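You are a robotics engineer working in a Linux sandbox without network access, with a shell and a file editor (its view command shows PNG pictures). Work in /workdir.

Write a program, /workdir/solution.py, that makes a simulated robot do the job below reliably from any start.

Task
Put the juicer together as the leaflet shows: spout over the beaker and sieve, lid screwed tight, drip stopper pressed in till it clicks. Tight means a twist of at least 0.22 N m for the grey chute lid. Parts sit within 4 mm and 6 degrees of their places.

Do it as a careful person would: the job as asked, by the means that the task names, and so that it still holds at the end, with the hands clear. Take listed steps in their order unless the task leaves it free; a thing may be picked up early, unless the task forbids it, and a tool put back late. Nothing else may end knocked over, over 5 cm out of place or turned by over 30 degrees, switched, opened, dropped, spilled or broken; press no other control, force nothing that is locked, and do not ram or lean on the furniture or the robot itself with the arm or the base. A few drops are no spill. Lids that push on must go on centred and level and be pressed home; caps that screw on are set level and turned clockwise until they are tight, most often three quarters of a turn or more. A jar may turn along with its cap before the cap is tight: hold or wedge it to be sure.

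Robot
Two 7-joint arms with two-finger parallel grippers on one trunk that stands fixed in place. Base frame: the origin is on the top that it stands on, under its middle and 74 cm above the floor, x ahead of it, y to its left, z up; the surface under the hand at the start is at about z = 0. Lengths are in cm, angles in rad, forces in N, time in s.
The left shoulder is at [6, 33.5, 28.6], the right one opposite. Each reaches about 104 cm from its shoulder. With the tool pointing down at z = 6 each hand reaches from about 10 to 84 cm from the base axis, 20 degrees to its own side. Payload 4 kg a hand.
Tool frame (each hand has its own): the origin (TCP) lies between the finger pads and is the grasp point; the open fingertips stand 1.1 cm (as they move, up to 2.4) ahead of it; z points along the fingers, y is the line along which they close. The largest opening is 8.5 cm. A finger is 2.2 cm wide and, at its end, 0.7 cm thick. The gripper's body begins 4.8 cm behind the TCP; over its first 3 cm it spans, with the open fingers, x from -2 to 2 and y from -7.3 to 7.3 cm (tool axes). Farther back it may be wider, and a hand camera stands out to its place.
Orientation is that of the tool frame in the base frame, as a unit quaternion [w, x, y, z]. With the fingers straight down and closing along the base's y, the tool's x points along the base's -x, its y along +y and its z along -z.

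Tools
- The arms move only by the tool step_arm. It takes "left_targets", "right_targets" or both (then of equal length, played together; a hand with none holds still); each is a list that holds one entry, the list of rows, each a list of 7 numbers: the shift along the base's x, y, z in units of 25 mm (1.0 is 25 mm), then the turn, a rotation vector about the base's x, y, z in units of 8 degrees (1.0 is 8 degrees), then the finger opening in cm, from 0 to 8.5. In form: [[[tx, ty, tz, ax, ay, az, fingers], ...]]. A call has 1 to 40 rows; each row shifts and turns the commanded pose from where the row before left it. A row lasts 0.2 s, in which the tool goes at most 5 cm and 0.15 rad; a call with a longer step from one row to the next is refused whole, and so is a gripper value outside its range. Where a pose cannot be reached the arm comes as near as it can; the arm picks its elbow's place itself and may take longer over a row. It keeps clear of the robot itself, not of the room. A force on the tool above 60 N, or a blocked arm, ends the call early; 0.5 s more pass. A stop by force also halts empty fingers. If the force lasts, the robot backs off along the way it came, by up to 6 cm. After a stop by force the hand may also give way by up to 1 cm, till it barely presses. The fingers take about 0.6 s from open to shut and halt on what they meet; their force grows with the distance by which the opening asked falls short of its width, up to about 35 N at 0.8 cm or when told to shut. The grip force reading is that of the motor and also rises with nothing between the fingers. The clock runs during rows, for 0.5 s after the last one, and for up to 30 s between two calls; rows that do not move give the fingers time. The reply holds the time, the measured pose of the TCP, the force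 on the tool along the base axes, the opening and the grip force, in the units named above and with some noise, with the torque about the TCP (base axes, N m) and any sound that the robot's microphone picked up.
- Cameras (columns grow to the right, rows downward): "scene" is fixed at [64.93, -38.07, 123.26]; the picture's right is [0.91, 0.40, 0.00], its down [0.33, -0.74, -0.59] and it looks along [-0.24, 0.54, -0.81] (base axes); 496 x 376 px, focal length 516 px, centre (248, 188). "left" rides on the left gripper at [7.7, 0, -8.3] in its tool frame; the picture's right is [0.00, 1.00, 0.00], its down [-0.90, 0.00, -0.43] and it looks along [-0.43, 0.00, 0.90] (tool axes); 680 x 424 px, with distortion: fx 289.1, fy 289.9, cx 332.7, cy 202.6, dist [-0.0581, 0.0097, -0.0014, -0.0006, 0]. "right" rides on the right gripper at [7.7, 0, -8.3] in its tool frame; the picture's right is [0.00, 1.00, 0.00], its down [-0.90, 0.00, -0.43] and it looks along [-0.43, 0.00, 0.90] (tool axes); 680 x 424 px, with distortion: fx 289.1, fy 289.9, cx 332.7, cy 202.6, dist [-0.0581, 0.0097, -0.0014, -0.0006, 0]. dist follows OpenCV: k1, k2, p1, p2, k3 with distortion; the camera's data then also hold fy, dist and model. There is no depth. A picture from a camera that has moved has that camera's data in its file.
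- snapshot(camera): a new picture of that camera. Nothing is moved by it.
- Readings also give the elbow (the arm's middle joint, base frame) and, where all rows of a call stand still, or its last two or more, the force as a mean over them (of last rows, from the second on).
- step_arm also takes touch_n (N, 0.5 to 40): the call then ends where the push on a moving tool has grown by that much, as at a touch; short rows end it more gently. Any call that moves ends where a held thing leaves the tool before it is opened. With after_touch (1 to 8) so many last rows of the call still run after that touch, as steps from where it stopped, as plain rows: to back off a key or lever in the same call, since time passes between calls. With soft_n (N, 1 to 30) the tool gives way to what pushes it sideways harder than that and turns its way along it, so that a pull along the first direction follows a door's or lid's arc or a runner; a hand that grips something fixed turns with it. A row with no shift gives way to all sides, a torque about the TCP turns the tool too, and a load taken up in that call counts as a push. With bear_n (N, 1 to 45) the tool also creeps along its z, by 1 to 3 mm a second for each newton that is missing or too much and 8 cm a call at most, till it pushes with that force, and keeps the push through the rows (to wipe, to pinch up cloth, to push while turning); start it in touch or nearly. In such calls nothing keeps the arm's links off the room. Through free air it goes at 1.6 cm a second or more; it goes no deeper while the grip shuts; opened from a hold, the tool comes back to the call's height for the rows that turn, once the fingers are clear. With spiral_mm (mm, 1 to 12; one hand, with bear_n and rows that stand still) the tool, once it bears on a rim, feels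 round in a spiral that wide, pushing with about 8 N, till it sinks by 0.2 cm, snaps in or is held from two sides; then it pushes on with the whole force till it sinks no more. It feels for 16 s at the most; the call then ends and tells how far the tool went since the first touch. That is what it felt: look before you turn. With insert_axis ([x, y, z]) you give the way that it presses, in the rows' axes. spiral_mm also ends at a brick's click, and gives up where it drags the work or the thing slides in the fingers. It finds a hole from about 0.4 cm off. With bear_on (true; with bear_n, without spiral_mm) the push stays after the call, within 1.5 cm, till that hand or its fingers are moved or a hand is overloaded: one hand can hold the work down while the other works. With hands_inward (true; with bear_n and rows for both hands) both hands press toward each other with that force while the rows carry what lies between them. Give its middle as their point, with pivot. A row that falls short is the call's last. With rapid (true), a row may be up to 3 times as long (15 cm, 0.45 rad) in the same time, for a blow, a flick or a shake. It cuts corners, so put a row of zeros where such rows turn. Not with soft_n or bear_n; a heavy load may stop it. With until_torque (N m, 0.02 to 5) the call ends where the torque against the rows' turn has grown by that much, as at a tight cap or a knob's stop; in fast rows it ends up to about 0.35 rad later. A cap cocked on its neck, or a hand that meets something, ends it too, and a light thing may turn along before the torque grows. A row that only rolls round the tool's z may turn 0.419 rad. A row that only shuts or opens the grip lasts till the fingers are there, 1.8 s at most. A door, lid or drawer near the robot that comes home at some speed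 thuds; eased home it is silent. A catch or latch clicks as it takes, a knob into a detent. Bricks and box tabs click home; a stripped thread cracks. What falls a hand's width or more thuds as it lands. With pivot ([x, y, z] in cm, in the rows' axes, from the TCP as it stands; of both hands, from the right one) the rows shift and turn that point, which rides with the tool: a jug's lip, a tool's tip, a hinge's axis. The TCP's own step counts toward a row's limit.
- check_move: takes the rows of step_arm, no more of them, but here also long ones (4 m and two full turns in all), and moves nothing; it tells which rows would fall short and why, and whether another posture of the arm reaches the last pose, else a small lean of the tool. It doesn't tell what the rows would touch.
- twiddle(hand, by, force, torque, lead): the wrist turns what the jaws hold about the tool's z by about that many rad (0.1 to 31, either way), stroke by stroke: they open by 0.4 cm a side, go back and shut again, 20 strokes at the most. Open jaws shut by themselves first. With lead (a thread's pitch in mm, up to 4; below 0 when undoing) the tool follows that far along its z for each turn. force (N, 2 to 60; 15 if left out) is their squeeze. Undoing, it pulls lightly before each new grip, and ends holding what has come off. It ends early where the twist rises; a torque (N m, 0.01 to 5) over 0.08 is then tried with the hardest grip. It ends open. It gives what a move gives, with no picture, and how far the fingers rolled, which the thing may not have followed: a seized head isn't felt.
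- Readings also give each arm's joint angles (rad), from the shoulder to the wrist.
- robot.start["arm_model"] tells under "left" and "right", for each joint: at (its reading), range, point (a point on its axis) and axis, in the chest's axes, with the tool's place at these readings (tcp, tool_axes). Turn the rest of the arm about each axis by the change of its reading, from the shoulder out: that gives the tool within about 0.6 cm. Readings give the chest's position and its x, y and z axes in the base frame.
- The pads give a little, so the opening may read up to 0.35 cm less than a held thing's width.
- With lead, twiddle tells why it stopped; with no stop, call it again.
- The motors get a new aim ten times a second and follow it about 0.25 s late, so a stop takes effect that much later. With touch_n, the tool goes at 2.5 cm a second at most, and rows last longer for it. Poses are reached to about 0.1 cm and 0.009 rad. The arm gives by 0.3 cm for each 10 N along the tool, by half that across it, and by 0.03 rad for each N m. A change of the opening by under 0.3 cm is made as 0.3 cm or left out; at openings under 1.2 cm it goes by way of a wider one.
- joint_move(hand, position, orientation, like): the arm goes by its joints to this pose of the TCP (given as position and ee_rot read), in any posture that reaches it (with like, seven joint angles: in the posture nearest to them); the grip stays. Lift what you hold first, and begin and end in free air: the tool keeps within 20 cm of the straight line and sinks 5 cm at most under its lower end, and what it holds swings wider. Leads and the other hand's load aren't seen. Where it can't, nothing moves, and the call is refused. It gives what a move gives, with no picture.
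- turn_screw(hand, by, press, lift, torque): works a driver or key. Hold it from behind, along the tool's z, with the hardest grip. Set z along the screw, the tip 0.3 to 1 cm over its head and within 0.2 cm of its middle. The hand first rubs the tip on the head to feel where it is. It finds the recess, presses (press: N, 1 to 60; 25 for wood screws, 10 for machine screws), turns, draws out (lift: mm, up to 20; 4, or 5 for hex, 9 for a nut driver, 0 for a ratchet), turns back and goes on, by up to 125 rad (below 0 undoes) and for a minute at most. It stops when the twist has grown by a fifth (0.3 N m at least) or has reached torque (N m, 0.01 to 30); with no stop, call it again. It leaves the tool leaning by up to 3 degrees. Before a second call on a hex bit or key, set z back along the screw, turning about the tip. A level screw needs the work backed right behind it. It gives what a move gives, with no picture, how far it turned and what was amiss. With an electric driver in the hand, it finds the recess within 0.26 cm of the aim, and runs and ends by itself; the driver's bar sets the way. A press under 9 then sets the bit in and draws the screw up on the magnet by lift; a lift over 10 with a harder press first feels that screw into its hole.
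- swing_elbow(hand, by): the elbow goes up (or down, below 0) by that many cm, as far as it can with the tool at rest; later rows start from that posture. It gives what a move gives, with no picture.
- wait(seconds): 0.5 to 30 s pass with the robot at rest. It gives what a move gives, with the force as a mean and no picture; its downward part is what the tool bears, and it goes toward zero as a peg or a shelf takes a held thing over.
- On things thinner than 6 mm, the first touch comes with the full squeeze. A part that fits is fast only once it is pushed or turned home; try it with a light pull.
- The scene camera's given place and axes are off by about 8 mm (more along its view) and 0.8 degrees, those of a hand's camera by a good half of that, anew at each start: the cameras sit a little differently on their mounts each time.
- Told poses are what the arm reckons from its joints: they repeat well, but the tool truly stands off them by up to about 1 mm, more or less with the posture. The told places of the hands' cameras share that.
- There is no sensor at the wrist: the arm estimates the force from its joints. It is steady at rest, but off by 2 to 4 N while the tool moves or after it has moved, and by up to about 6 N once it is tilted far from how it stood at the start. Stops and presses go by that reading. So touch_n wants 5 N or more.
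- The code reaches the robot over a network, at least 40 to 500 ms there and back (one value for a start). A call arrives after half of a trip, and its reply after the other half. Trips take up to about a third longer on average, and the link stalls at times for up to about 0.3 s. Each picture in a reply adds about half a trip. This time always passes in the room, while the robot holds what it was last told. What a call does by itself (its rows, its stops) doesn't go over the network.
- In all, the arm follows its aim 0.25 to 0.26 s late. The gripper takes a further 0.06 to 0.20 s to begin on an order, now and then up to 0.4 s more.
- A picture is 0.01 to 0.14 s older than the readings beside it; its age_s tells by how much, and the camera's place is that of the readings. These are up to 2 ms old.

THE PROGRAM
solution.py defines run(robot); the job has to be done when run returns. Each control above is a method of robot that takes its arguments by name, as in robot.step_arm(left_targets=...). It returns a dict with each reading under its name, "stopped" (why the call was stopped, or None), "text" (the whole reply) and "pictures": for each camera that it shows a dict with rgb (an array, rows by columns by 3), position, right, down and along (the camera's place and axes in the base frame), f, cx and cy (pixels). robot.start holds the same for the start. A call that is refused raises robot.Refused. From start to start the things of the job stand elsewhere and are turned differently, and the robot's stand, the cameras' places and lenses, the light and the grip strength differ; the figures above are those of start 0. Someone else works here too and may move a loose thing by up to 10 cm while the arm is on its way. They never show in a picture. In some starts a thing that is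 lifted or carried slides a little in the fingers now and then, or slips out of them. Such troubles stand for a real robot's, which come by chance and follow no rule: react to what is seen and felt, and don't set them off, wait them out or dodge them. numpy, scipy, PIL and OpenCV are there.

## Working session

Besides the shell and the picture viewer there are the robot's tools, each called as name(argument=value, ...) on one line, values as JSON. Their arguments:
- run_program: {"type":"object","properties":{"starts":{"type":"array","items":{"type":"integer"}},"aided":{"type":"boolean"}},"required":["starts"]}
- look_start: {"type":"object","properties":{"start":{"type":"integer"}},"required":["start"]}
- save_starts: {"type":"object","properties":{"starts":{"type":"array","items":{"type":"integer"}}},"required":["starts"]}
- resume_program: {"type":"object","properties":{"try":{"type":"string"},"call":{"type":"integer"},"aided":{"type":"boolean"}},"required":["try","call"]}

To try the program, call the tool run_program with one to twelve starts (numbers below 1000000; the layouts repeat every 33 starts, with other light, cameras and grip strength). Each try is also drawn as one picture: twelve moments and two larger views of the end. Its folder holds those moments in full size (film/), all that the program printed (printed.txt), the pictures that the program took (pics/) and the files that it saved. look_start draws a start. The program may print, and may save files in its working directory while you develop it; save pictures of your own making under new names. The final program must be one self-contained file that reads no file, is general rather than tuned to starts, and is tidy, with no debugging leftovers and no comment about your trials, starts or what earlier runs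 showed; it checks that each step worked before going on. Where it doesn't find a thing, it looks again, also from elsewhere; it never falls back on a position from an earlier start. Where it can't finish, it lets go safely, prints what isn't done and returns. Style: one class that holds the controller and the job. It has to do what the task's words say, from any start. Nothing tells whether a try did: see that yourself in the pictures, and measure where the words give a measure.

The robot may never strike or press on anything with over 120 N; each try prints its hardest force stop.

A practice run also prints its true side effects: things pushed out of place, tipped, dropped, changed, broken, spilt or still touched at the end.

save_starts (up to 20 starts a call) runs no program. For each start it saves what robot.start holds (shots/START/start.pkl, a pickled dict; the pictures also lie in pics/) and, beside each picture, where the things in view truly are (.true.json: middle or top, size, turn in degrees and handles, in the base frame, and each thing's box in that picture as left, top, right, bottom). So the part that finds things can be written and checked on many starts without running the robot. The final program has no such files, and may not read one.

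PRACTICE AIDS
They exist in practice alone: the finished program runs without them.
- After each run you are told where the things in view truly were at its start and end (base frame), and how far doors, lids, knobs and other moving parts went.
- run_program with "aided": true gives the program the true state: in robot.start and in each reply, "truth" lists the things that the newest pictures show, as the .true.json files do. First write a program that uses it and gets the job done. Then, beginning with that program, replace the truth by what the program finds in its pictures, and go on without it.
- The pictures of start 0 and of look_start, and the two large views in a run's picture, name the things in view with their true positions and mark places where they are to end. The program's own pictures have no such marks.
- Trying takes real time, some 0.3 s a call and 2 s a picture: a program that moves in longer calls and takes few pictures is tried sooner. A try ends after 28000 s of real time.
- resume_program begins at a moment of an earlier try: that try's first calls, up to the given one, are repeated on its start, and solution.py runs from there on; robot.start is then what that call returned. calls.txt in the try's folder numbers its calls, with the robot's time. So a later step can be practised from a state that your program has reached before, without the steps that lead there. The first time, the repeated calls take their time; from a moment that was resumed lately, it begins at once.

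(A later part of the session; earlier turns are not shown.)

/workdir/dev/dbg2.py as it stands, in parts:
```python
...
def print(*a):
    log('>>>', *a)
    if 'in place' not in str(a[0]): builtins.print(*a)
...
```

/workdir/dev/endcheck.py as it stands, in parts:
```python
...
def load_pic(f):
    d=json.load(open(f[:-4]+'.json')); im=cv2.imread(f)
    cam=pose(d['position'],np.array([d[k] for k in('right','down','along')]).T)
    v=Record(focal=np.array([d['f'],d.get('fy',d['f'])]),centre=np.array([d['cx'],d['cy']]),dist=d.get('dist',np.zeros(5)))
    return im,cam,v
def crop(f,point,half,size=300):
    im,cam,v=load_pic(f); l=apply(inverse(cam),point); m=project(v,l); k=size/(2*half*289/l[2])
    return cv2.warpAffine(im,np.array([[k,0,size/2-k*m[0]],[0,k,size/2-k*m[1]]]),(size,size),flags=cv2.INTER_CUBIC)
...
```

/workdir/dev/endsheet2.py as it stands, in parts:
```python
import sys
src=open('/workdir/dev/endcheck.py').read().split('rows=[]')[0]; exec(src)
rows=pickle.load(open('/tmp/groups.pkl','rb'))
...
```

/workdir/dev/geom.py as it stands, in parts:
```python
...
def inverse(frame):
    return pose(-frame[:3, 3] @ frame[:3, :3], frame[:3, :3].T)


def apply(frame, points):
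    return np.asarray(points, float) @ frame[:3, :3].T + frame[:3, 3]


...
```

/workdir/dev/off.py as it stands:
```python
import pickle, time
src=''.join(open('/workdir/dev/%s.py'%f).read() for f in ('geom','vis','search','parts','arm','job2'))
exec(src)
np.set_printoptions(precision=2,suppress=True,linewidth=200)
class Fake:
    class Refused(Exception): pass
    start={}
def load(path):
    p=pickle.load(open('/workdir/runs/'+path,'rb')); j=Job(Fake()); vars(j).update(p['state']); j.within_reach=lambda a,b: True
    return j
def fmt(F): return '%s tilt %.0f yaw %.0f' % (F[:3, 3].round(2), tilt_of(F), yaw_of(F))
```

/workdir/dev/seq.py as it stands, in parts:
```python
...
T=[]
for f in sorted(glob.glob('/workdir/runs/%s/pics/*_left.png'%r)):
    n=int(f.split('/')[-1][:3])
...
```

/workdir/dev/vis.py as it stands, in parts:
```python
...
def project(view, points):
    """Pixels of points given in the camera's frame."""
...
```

View /workdir/pics/a.png

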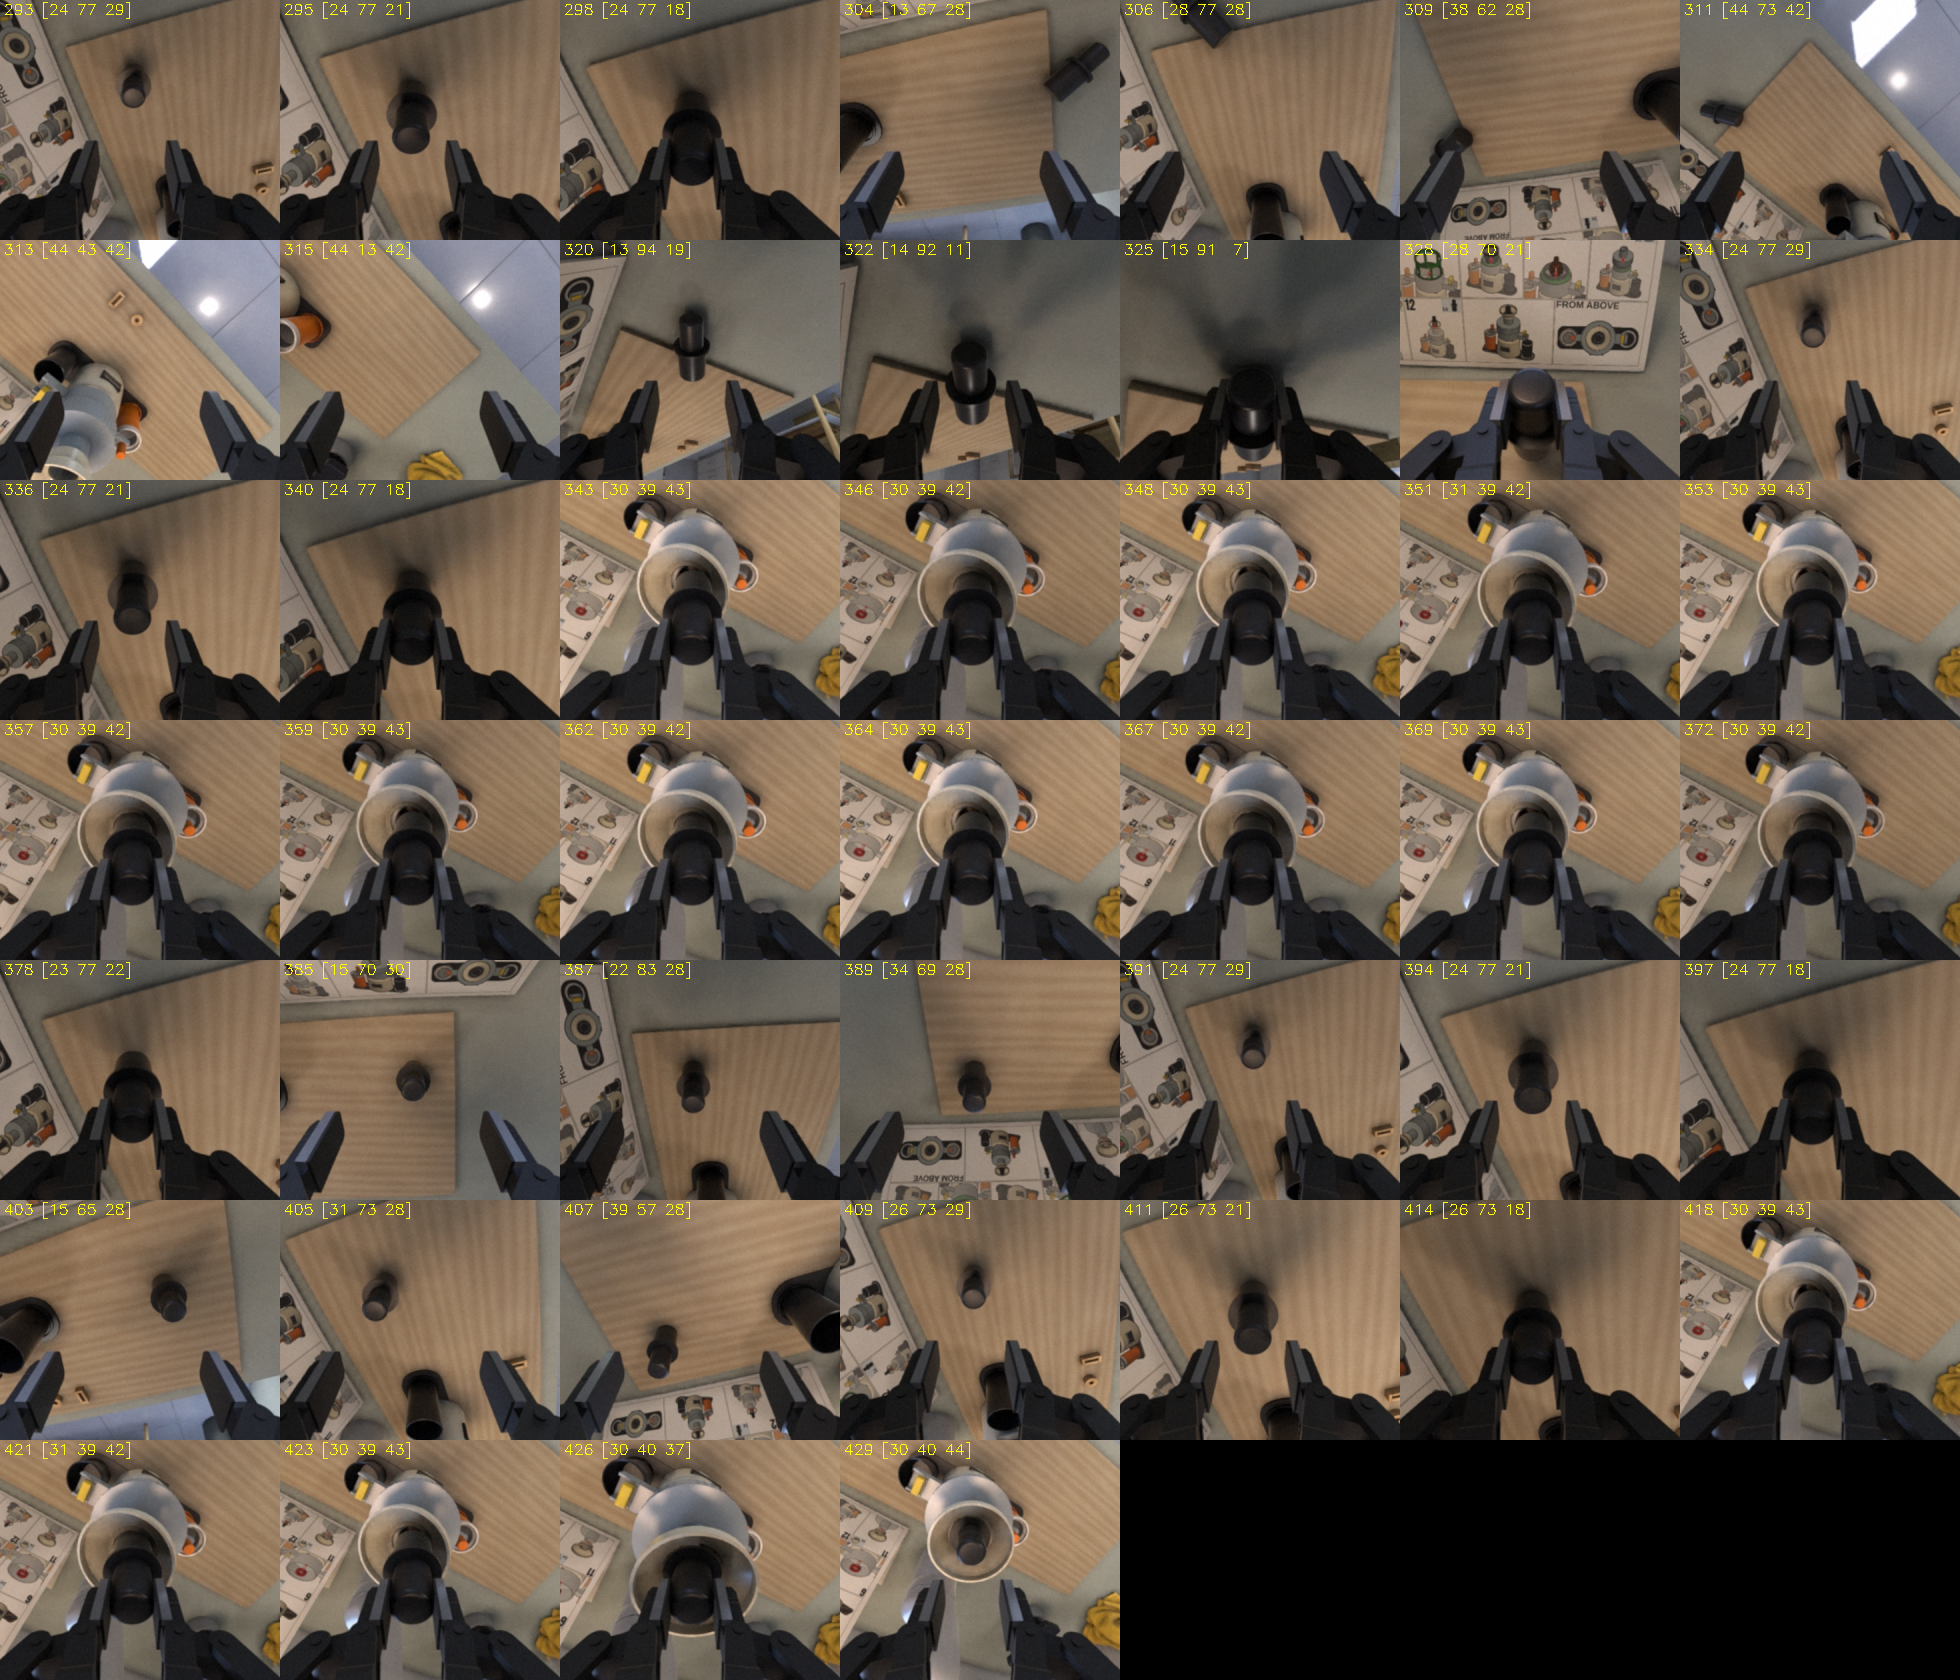

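View /workdir/pics/end050.png

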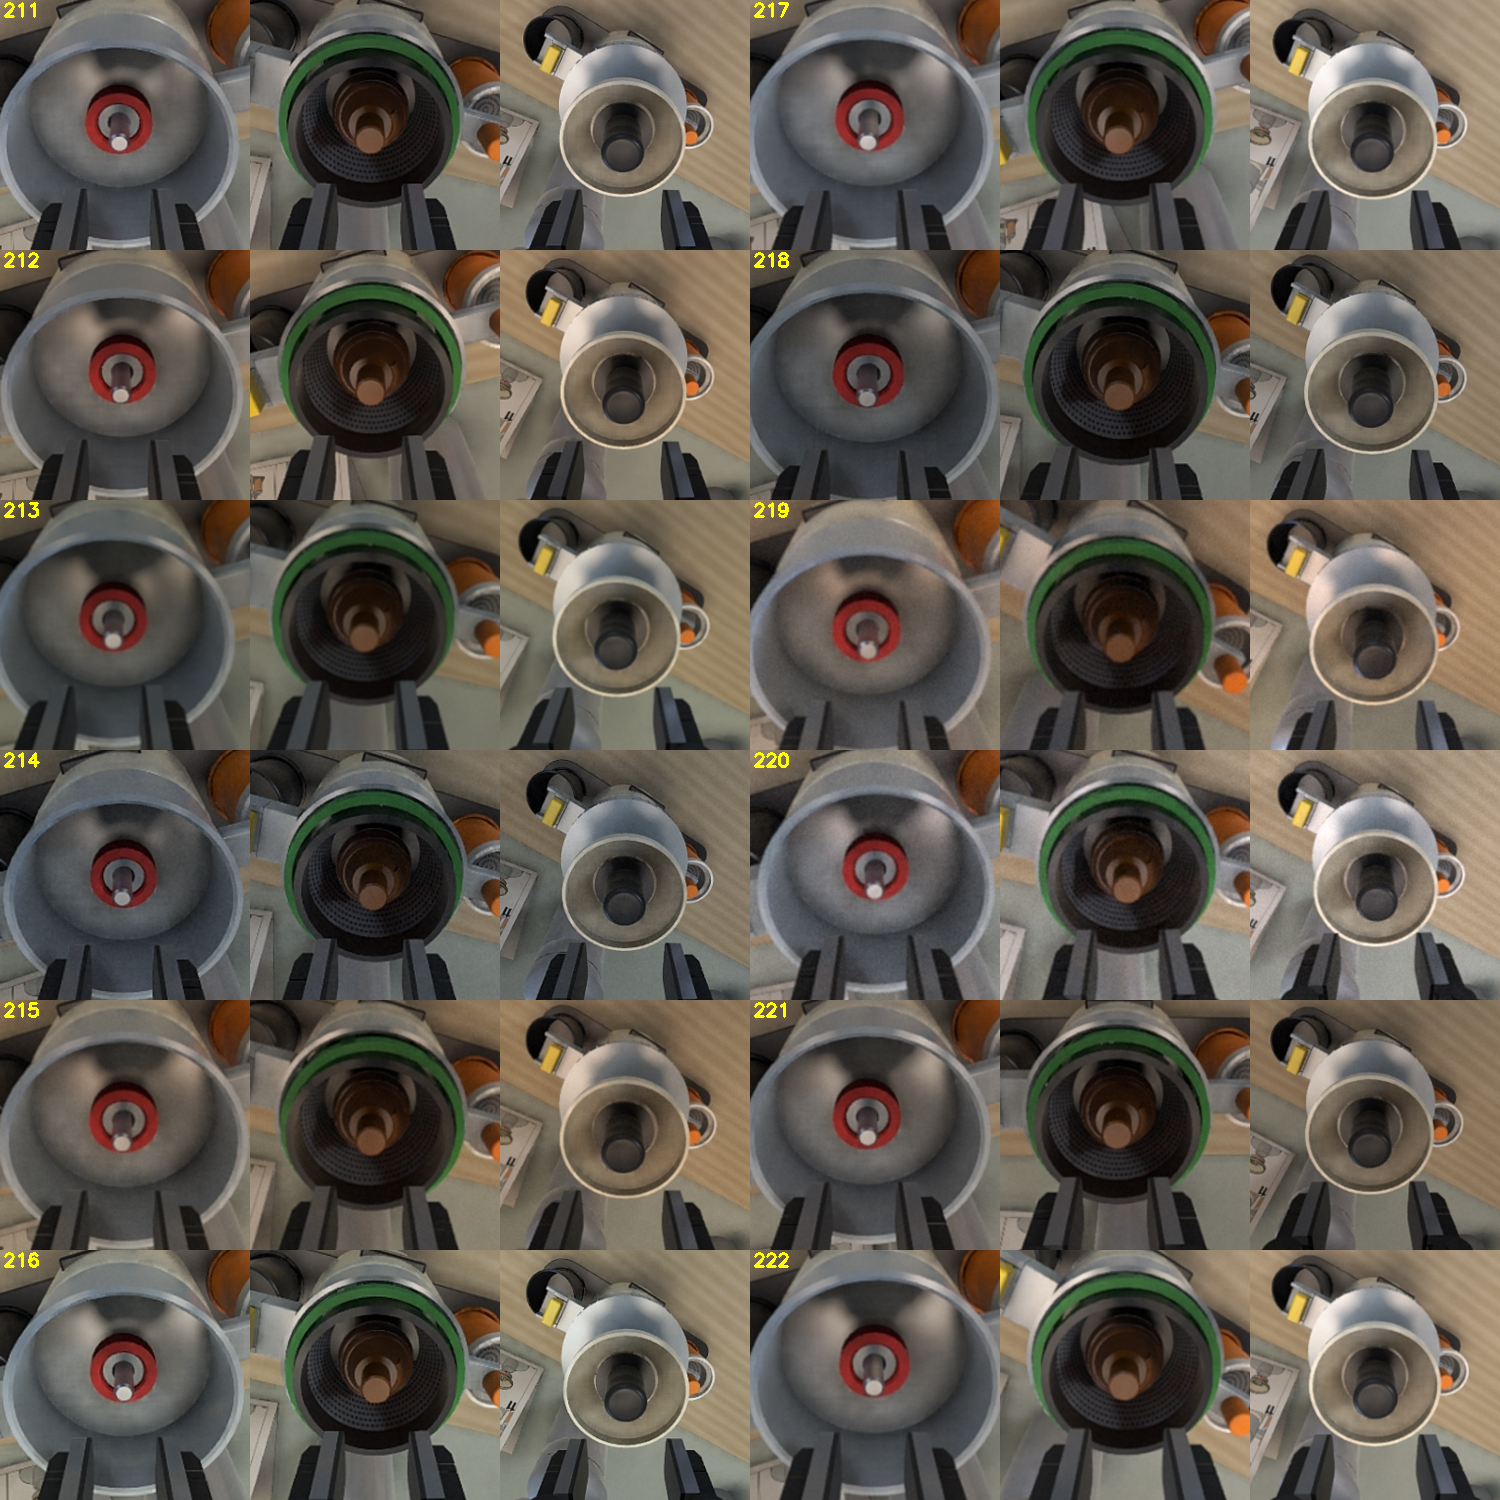

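```bash
cd /workdir && cat > solution.py <<'EOF'
import numpy as np
def show(robot, tag):
    o = robot.snapshot(camera='left')
    for t in o['truth']:
        if any(k in t['name'] for k in ('pusher', 'hopper', 'lid', 'bowl')):
            print(tag, t['name'], t['centre'], 'tilt', t['tilt'], t['foot_top_z'])
def run(robot):
    s = robot.start
    print(s['left_position'], s['left_ee_rot'], s['left_ft_force'], s['left_opening'], s['stopped'])
    show(robot, 'touch')
    o = robot.step_arm(left_targets=[[[0, 0, 0, 0, 0, 0, 0]] * 2], bear_n=10, spiral_mm=3, insert_axis=[0, 0, -1])
    print(o['text'])
    show(robot, 'spiral')
EOF
```

```text
(no output)
```

resume_program(try="050_start219", call=305, aided=true)

```text
start 219: the program ran to its end; ended at 660 s after 3 calls; force stops 0; side effects: juicer pusher is still touched; picture: runs/051_start219/film.png
truly, at the start (base frame, cm): orange beaker middle [41.0, 17.5, 5.1], turned 90.0 degrees; black pulp cup middle [41.7, 51.7, 5.1], turned 90.0 degrees; white sieve middle [41.0, 26.5, 2.4], turned 90.0 degrees; grey juicing bowl middle [20.0, 6.6, 3.9], turned 90.0 degrees; red seal middle [41.0, 33.5, 1.6], turned 90.0 degrees; green wiper ring middle [33.0, 70.5, 3.9], turned 90.0 degrees; strainer basket middle [32.5, 0.5, 4.4], turned 90.0 degrees; brown auger middle [32.5, 10.5, 3.8], turned 90.0 degrees; cream hopper middle [33.9, 58.3, 3.0], turned 90.0 degrees; black pusher middle [21.5, 69.5, 5.3], turned 90.0 degrees; yellow pulp gate middle [41.0, 45.3, 2.7], turned 90.0 degrees; grey chute lid middle [20.7, 57.8, 4.9], turned 90.0 degrees; orange drip stopper middle [41.0, 39.5, 2.4], turned 90.0 degrees; juicer base middle [23.5, 35.0, 8.2], turned 90.0 degrees; juicer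 board middle [29.5, 35.0, 1.1], turned 90.0 degrees
truly, at the end (base frame, cm): orange beaker middle [23.6, 25.1, 5.7], turned 45.0 degrees; black pulp cup middle [23.5, 44.8, 5.7], turned 105.0 degrees; white sieve middle [23.6, 25.1, 9.6], turned -15.0 degrees; grey juicing bowl middle [23.6, 35.1, 13.9], turned 90.0 degrees; cream hopper middle [23.4, 35.6, 25.5], turned 45.0 degrees; black pusher middle [23.5, 35.3, 28.5], turned 180.0 degrees; yellow pulp gate middle [23.6, 43.2, 14.3], turned 90.0 degrees; grey chute lid middle [23.6, 35.0, 20.1], turned 46.0 degrees; orange drip stopper middle [23.7, 26.4, 14.6], turned -11.0 degrees; juicer base middle [23.6, 35.0, 8.2], turned 90.0 degrees; juicer board middle [29.5, 35.0, 1.1], turned 90.0 degrees; juicer leaflet middle [0.9, 64.2, 13.3], turned 89.0 degrees
[23.82, 35.16, 34.85] [0.001, 0.966, 0.258, -0.003] [-1.2, 0.0, 0.9] 2.75 stopped in row 3 (left hand): the force on the tool changed by as much as was asked; the commanded pose now lies on the row's line, as far along as the tool got
touch grey juicing bowl [23.6, 35.2, 13.9] tilt 0 [10.9, 16.9]
touch cream hopper [23.4, 35.7, 25.5] tilt 16 [21.8, 29.1]
touch black pusher [23.7, 35.1, 30.0] tilt 0 [25.6, 34.4]
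touch grey chute lid [23.6, 35.1, 20.1] tilt 0 [16.1, 24.1]
time: 659.5
left_position: [23.59, 35.24, 33.31]
left_ee_rot: [-0.015, 0.965, 0.261, 0.0]
left_ft_force: [-0.5, 0.5, 1.2]
left_mean force: [-0.92, 1.08, 6.16]
left_moment: [0.1, -0.08, 0.08]
left_opening: 2.75
left_finger_force: 31.6
left_joint angles: [-1.428, -0.534, -0.668, 2.011, -0.295, 1.55, 0.304]
left_elbow: [2.19, 11.62, 64.6]
right_position: [35.0, -24.99, 32.68]
right_ee_rot: [-0.004, 0.002, 1.0, -0.001]
right_ft_force: [-0.3, 0.3, -0.8]
right_mean force: [-0.37, 0.35, -0.86]
right_moment: [0.08, 0.03, -0.1]
right_opening: 0.0
right_finger_force: 25.9
right_joint angles: [0.031, 0.0, -0.232, 1.796, -0.002, 1.354, 2.876]
right_elbow: [5.79, -33.58, 70.7]
left joints allow a turn about the tool's z of: [3.491, -4.363]
the left tool went since the first touch: [-0.23, 0.08, -1.53]
chest position: [0.01, -0.01, 28.57]
chest axes: [[1.0, 0.0, 0.0], [0.0, 1.0, 0.0], [0.0, 0.0, 1.0]]
hardest press of base, trunk or arm so far: 36 N
stopped in row 2 (left hand): it sank and bears again, or is held from two sides; the commanded pose is now the measured one
spiral grey juicing bowl [23.6, 35.1, 13.9] tilt 0 [10.9, 16.9]
spiral cream hopper [23.4, 35.6, 25.5] tilt 15 [21.9, 29.0]
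spiral black pusher [23.5, 35.3, 28.5] tilt 2 [24.0, 33.0]
spiral grey chute lid [23.6, 35.0, 20.1] tilt 0 [16.1, 24.1]
```

```bash
cd /workdir && cp dev/final_049.py solution.py && cat runs/051*/printed.txt
```

```text
[23.82, 35.16, 34.85] [0.001, 0.966, 0.258, -0.003] [-1.2, 0.0, 0.9] 2.75 stopped in row 3 (left hand): the force on the tool changed by as much as was asked; the commanded pose now lies on the row's line, as far along as the tool got
touch grey juicing bowl [23.6, 35.2, 13.9] tilt 0 [10.9, 16.9]
touch cream hopper [23.4, 35.7, 25.5] tilt 16 [21.8, 29.1]
touch black pusher [23.7, 35.1, 30.0] tilt 0 [25.6, 34.4]
touch grey chute lid [23.6, 35.1, 20.1] tilt 0 [16.1, 24.1]
time: 659.5
left_position: [23.59, 35.24, 33.31]
left_ee_rot: [-0.015, 0.965, 0.261, 0.0]
left_ft_force: [-0.5, 0.5, 1.2]
left_mean force: [-0.92, 1.08, 6.16]
left_moment: [0.1, -0.08, 0.08]
left_opening: 2.75
left_finger_force: 31.6
left_joint angles: [-1.428, -0.534, -0.668, 2.011, -0.295, 1.55, 0.304]
left_elbow: [2.19, 11.62, 64.6]
right_position: [35.0, -24.99, 32.68]
right_ee_rot: [-0.004, 0.002, 1.0, -0.001]
right_ft_force: [-0.3, 0.3, -0.8]
right_mean force: [-0.37, 0.35, -0.86]
right_moment: [0.08, 0.03, -0.1]
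right_opening: 0.0
right_finger_force: 25.9
right_joint angles: [0.031, 0.0, -0.232, 1.796, -0.002, 1.354, 2.876]
right_elbow: [5.79, -33.58, 70.7]
left joints allow a turn about the tool's z of: [3.491, -4.363]
the left tool went since the first touch: [-0.23, 0.08, -1.53]
chest position: [0.01, -0.01, 28.57]
chest axes: [[1.0, 0.0, 0.0], [0.0, 1.0, 0.0], [0.0, 0.0, 1.0]]
hardest press of base, trunk or arm so far: 36 N
stopped in row 2 (left hand): it sank and bears again, or is held from two sides; the commanded pose is now the measured one
spiral grey juicing bowl [23.6, 35.1, 13.9] tilt 0 [10.9, 16.9]
spiral cream hopper [23.4, 35.6, 25.5] tilt 15 [21.9, 29.0]
spiral black pusher [23.5, 35.3, 28.5] tilt 2 [24.0, 33.0]
spiral grey chute lid [23.6, 35.0, 20.1] tilt 0 [16.1, 24.1]
```

```bash
cd /workdir && cat > dev/cmp.py <<'EOF'
import sys
src=open('/workdir/dev/endcheck.py').read().split('rows=[]')[0]; exec(src)
T=[]
for r,ns in (('050_start219',(284,287,290,343,418,429)),('050_start220',None)):
    F=sorted(glob.glob('/workdir/runs/%s/pics/*_left.png'%r))
    n=lambda f:int(f.split('/')[-1][:3])
    F=[f for f in F if 282<=n(f)<=291 or n(f) in (343,418,429)] if ns else [F[i] for i in (-9,-8,-7,-3,-2,-1)]
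    for f in F[-6:]:
        im=crop(f,(23.5,35,25),7,300); cv2.putText(im,r[-3:]+' '+str(n(f)),(3,16),0,.6,(0,255,255),2); T.append(im)
cv2.imwrite('/workdir/pics/a.png',np.vstack([np.hstack(T[:6]),np.hstack(T[6:])]))
EOF
python3 dev/cmp.py; sed -n '238,256p' runs/050_start219/calls.txt | tr '\n' ';'; ls runs/050_start219/film
```

```text
238 515.1 s step_arm;239 519.6 s step_arm;240 519.9 s snapshot;241 524.4 s step_arm;242 524.7 s snapshot;243 526.5 s step_arm;244 526.7 s snapshot;245 528.7 s step_arm;246 530.1 s step_arm;247 530.4 s snapshot;248 532.0 s step_arm;249 535.8 s step_arm;250 536.2 s snapshot;251 539.5 s step_arm;252 539.8 s snapshot;253 542.0 s step_arm;254 543.5 s step_arm;255 543.8 s snapshot;256 548.8 s step_arm;00_0s.png
01_51s.png
02_105s.png
03_132s.png
04_166s.png
05_208s.png
06_262s.png
07_330s.png
08_420s.png
09_542s.png
10_677s.png
11_820s.png
```

View /workdir/pics/a.png

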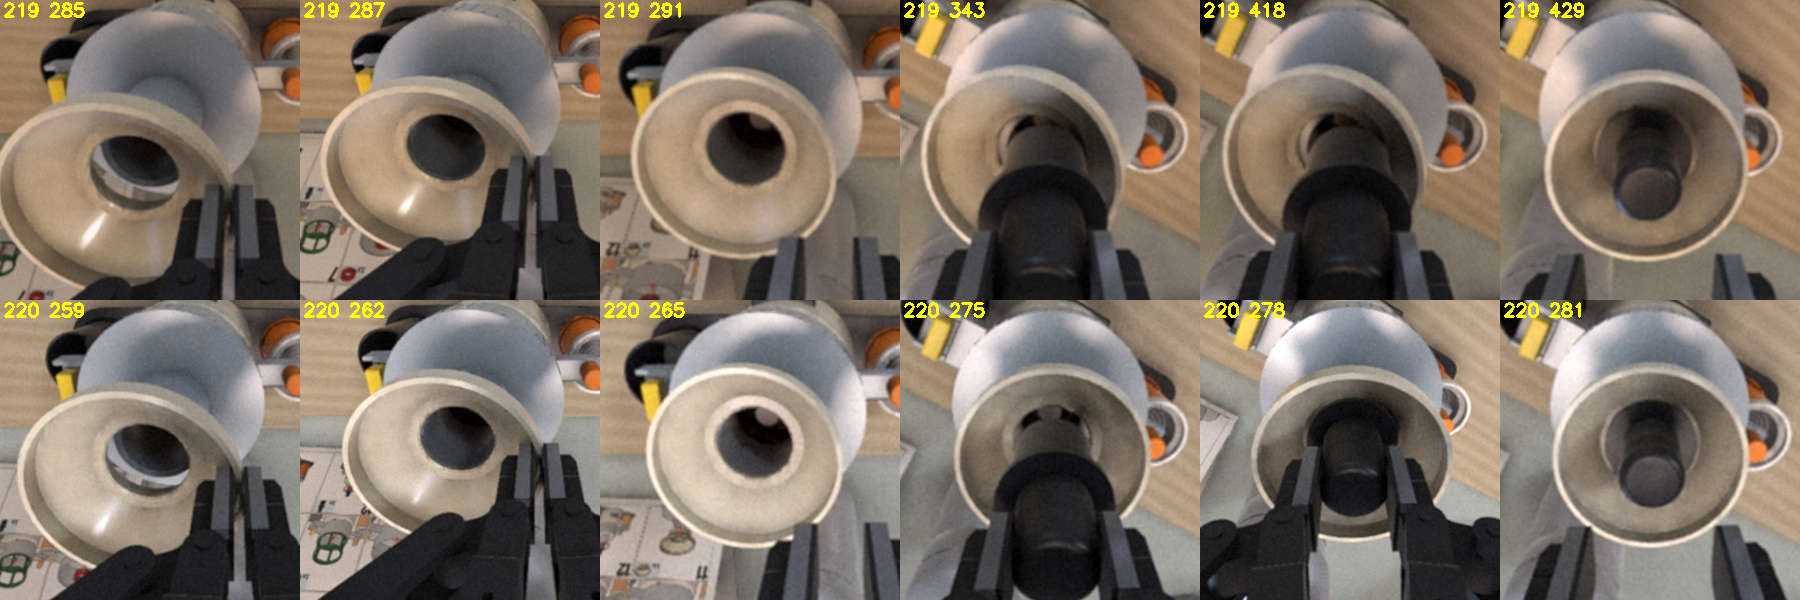

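```bash
cd /workdir && grep -l "hardest press" runs/*/log.txt runs/*/printed.txt | head -30; for f in $(grep -l "hardest press" runs/04*/log.txt); do echo $f; grep -m1 "hardest press" $f | cut -c1-330; done; cat > dev/cmp.py <<'EOF'
import sys
src=open('/workdir/dev/endcheck.py').read().split('rows=[]')[0]; exec(src)
T=[]
for f in sorted(glob.glob('/workdir/runs/050_start219/pics/*_left.png')):
    n=int(f.split('/')[-1][:3])
    if 291<=n<=343:
        im,cam,v=load_pic(f); l=apply(inverse(cam),(23.5,35,25)); m=project(v,l)
        if l[2]>3 and -30<m[0]<710 and -30<m[1]<450:
            im=crop(f,(23.5,35,23),10,360); cv2.putText(im,str(n),(3,16),0,.6,(0,255,255),2); T.append(im)
while len(T)%4: T.append(T[0]*0)
cv2.imwrite('/workdir/pics/a.png',np.vstack([np.hstack(T[i:i+4]) for i in range(0,len(T),4)]))
EOF
python3 dev/cmp.py
```

```text
runs/051_start219/printed.txt
```

View /workdir/pics/a.png

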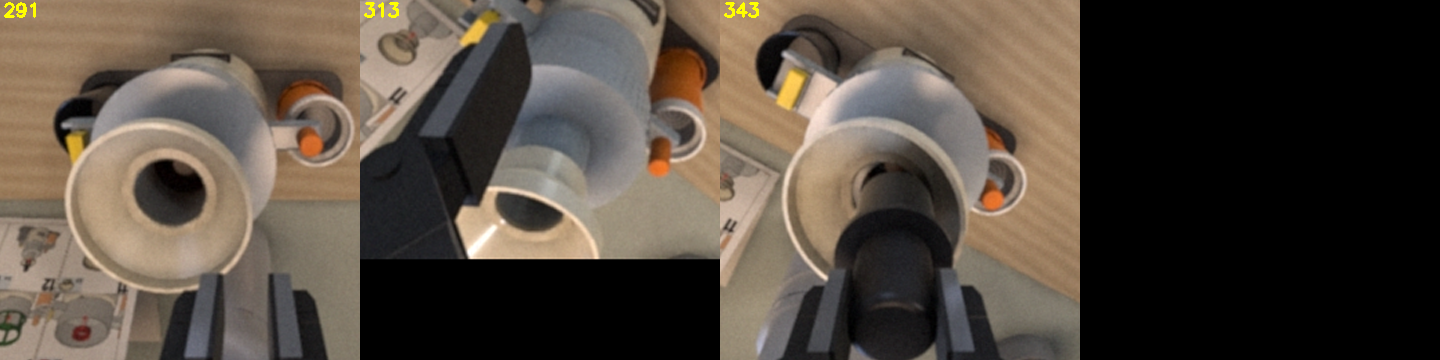

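```bash
cd /workdir && cat > solution.py <<'EOF'
def run(robot):
    print([l for l in robot.start['text'].split('\n') if l.startswith(('time', 'left_pos', 'left_ee', 'left_joint', 'left_elbow', 'hardest', 'stopped', 'heard'))])
    for t in robot.snapshot(camera='scene')['truth']:
        if any(k in t['name'] for k in ('pusher', 'hopper', 'leaflet')):
            print(t['name'], t['centre'], 'tilt', t['tilt'])
EOF
```

```text
(no output)
```

resume_program(try="050_start219", call=293, aided=true)

```text
start 219: the program ran to its end; ended at 629 s after 1 calls; force stops 0; side effects: none; picture: runs/052_start219/film.png
truly, at the start (base frame, cm): orange beaker middle [41.0, 17.5, 5.1], turned 90.0 degrees; black pulp cup middle [41.7, 51.7, 5.1], turned 90.0 degrees; white sieve middle [41.0, 26.5, 2.4], turned 90.0 degrees; grey juicing bowl middle [20.0, 6.6, 3.9], turned 90.0 degrees; red seal middle [41.0, 33.5, 1.6], turned 90.0 degrees; green wiper ring middle [33.0, 70.5, 3.9], turned 90.0 degrees; strainer basket middle [32.5, 0.5, 4.4], turned 90.0 degrees; brown auger middle [32.5, 10.5, 3.8], turned 90.0 degrees; cream hopper middle [33.9, 58.3, 3.0], turned 90.0 degrees; black pusher middle [21.5, 69.5, 5.3], turned 90.0 degrees; yellow pulp gate middle [41.0, 45.3, 2.7], turned 90.0 degrees; grey chute lid middle [20.7, 57.8, 4.9], turned 90.0 degrees; orange drip stopper middle [41.0, 39.5, 2.4], turned 90.0 degrees; juicer base middle [23.5, 35.0, 8.2], turned 90.0 degrees; juicer board middle [29.5, 35.0, 1.1], turned 90.0 degrees
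truly, at the end (base frame, cm): orange beaker middle [23.6, 25.1, 5.7], turned 45.0 degrees; black pulp cup middle [23.5, 44.8, 5.7], turned 105.0 degrees; white sieve middle [23.6, 25.1, 9.6], turned -15.0 degrees; grey juicing bowl middle [23.6, 35.2, 13.9], turned 90.0 degrees; red seal middle [23.6, 35.1, 12.8], turned 62.0 degrees; green wiper ring middle [23.6, 35.1, 15.1], turned 30.0 degrees; strainer basket middle [23.6, 35.1, 15.6], turned 134.0 degrees; brown auger middle [23.5, 35.1, 16.3], turned 148.0 degrees; cream hopper middle [23.3, 36.3, 25.2], turned 46.0 degrees; black pusher middle [21.6, 69.6, 5.3], turned -135.0 degrees; yellow pulp gate middle [23.6, 43.3, 14.3], turned 90.0 degrees; grey chute lid middle [23.6, 35.1, 20.1], turned 45.0 degrees; orange drip stopper middle [23.6, 26.5, 14.6], turned -11.0 degrees; juicer leaflet middle [0.9, 64.2, 13.3], turned 89.0 degrees; juicer base middle [23.6, 35.0, 8.2], turned 90.0 degrees; juicer board middle [29.5, 35.0, 1.1], turned 90.0 degrees
['time: 628.9', 'left_position: [22.9, 69.63, 15.38]', 'left_ee_rot: [-0.573, -0.003, 0.819, -0.001]', 'left_joint angles: [-0.211, 1.285, 1.009, 1.323, 0.044, 1.616, -2.061]', 'left_elbow: [45.37, 42.29, 39.9]', 'hardest press of base, trunk or arm so far: 36 N']
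cream hopper [23.3, 36.3, 25.2] tilt 30
black pusher [21.6, 69.6, 5.3] tilt 0
juicer leaflet [0.9, 64.2, 13.3] tilt 0
```

```bash
cd /workdir && cp solution.py dev/probe.py && cp dev/final_049.py solution.py
```

```text
(no output)
```

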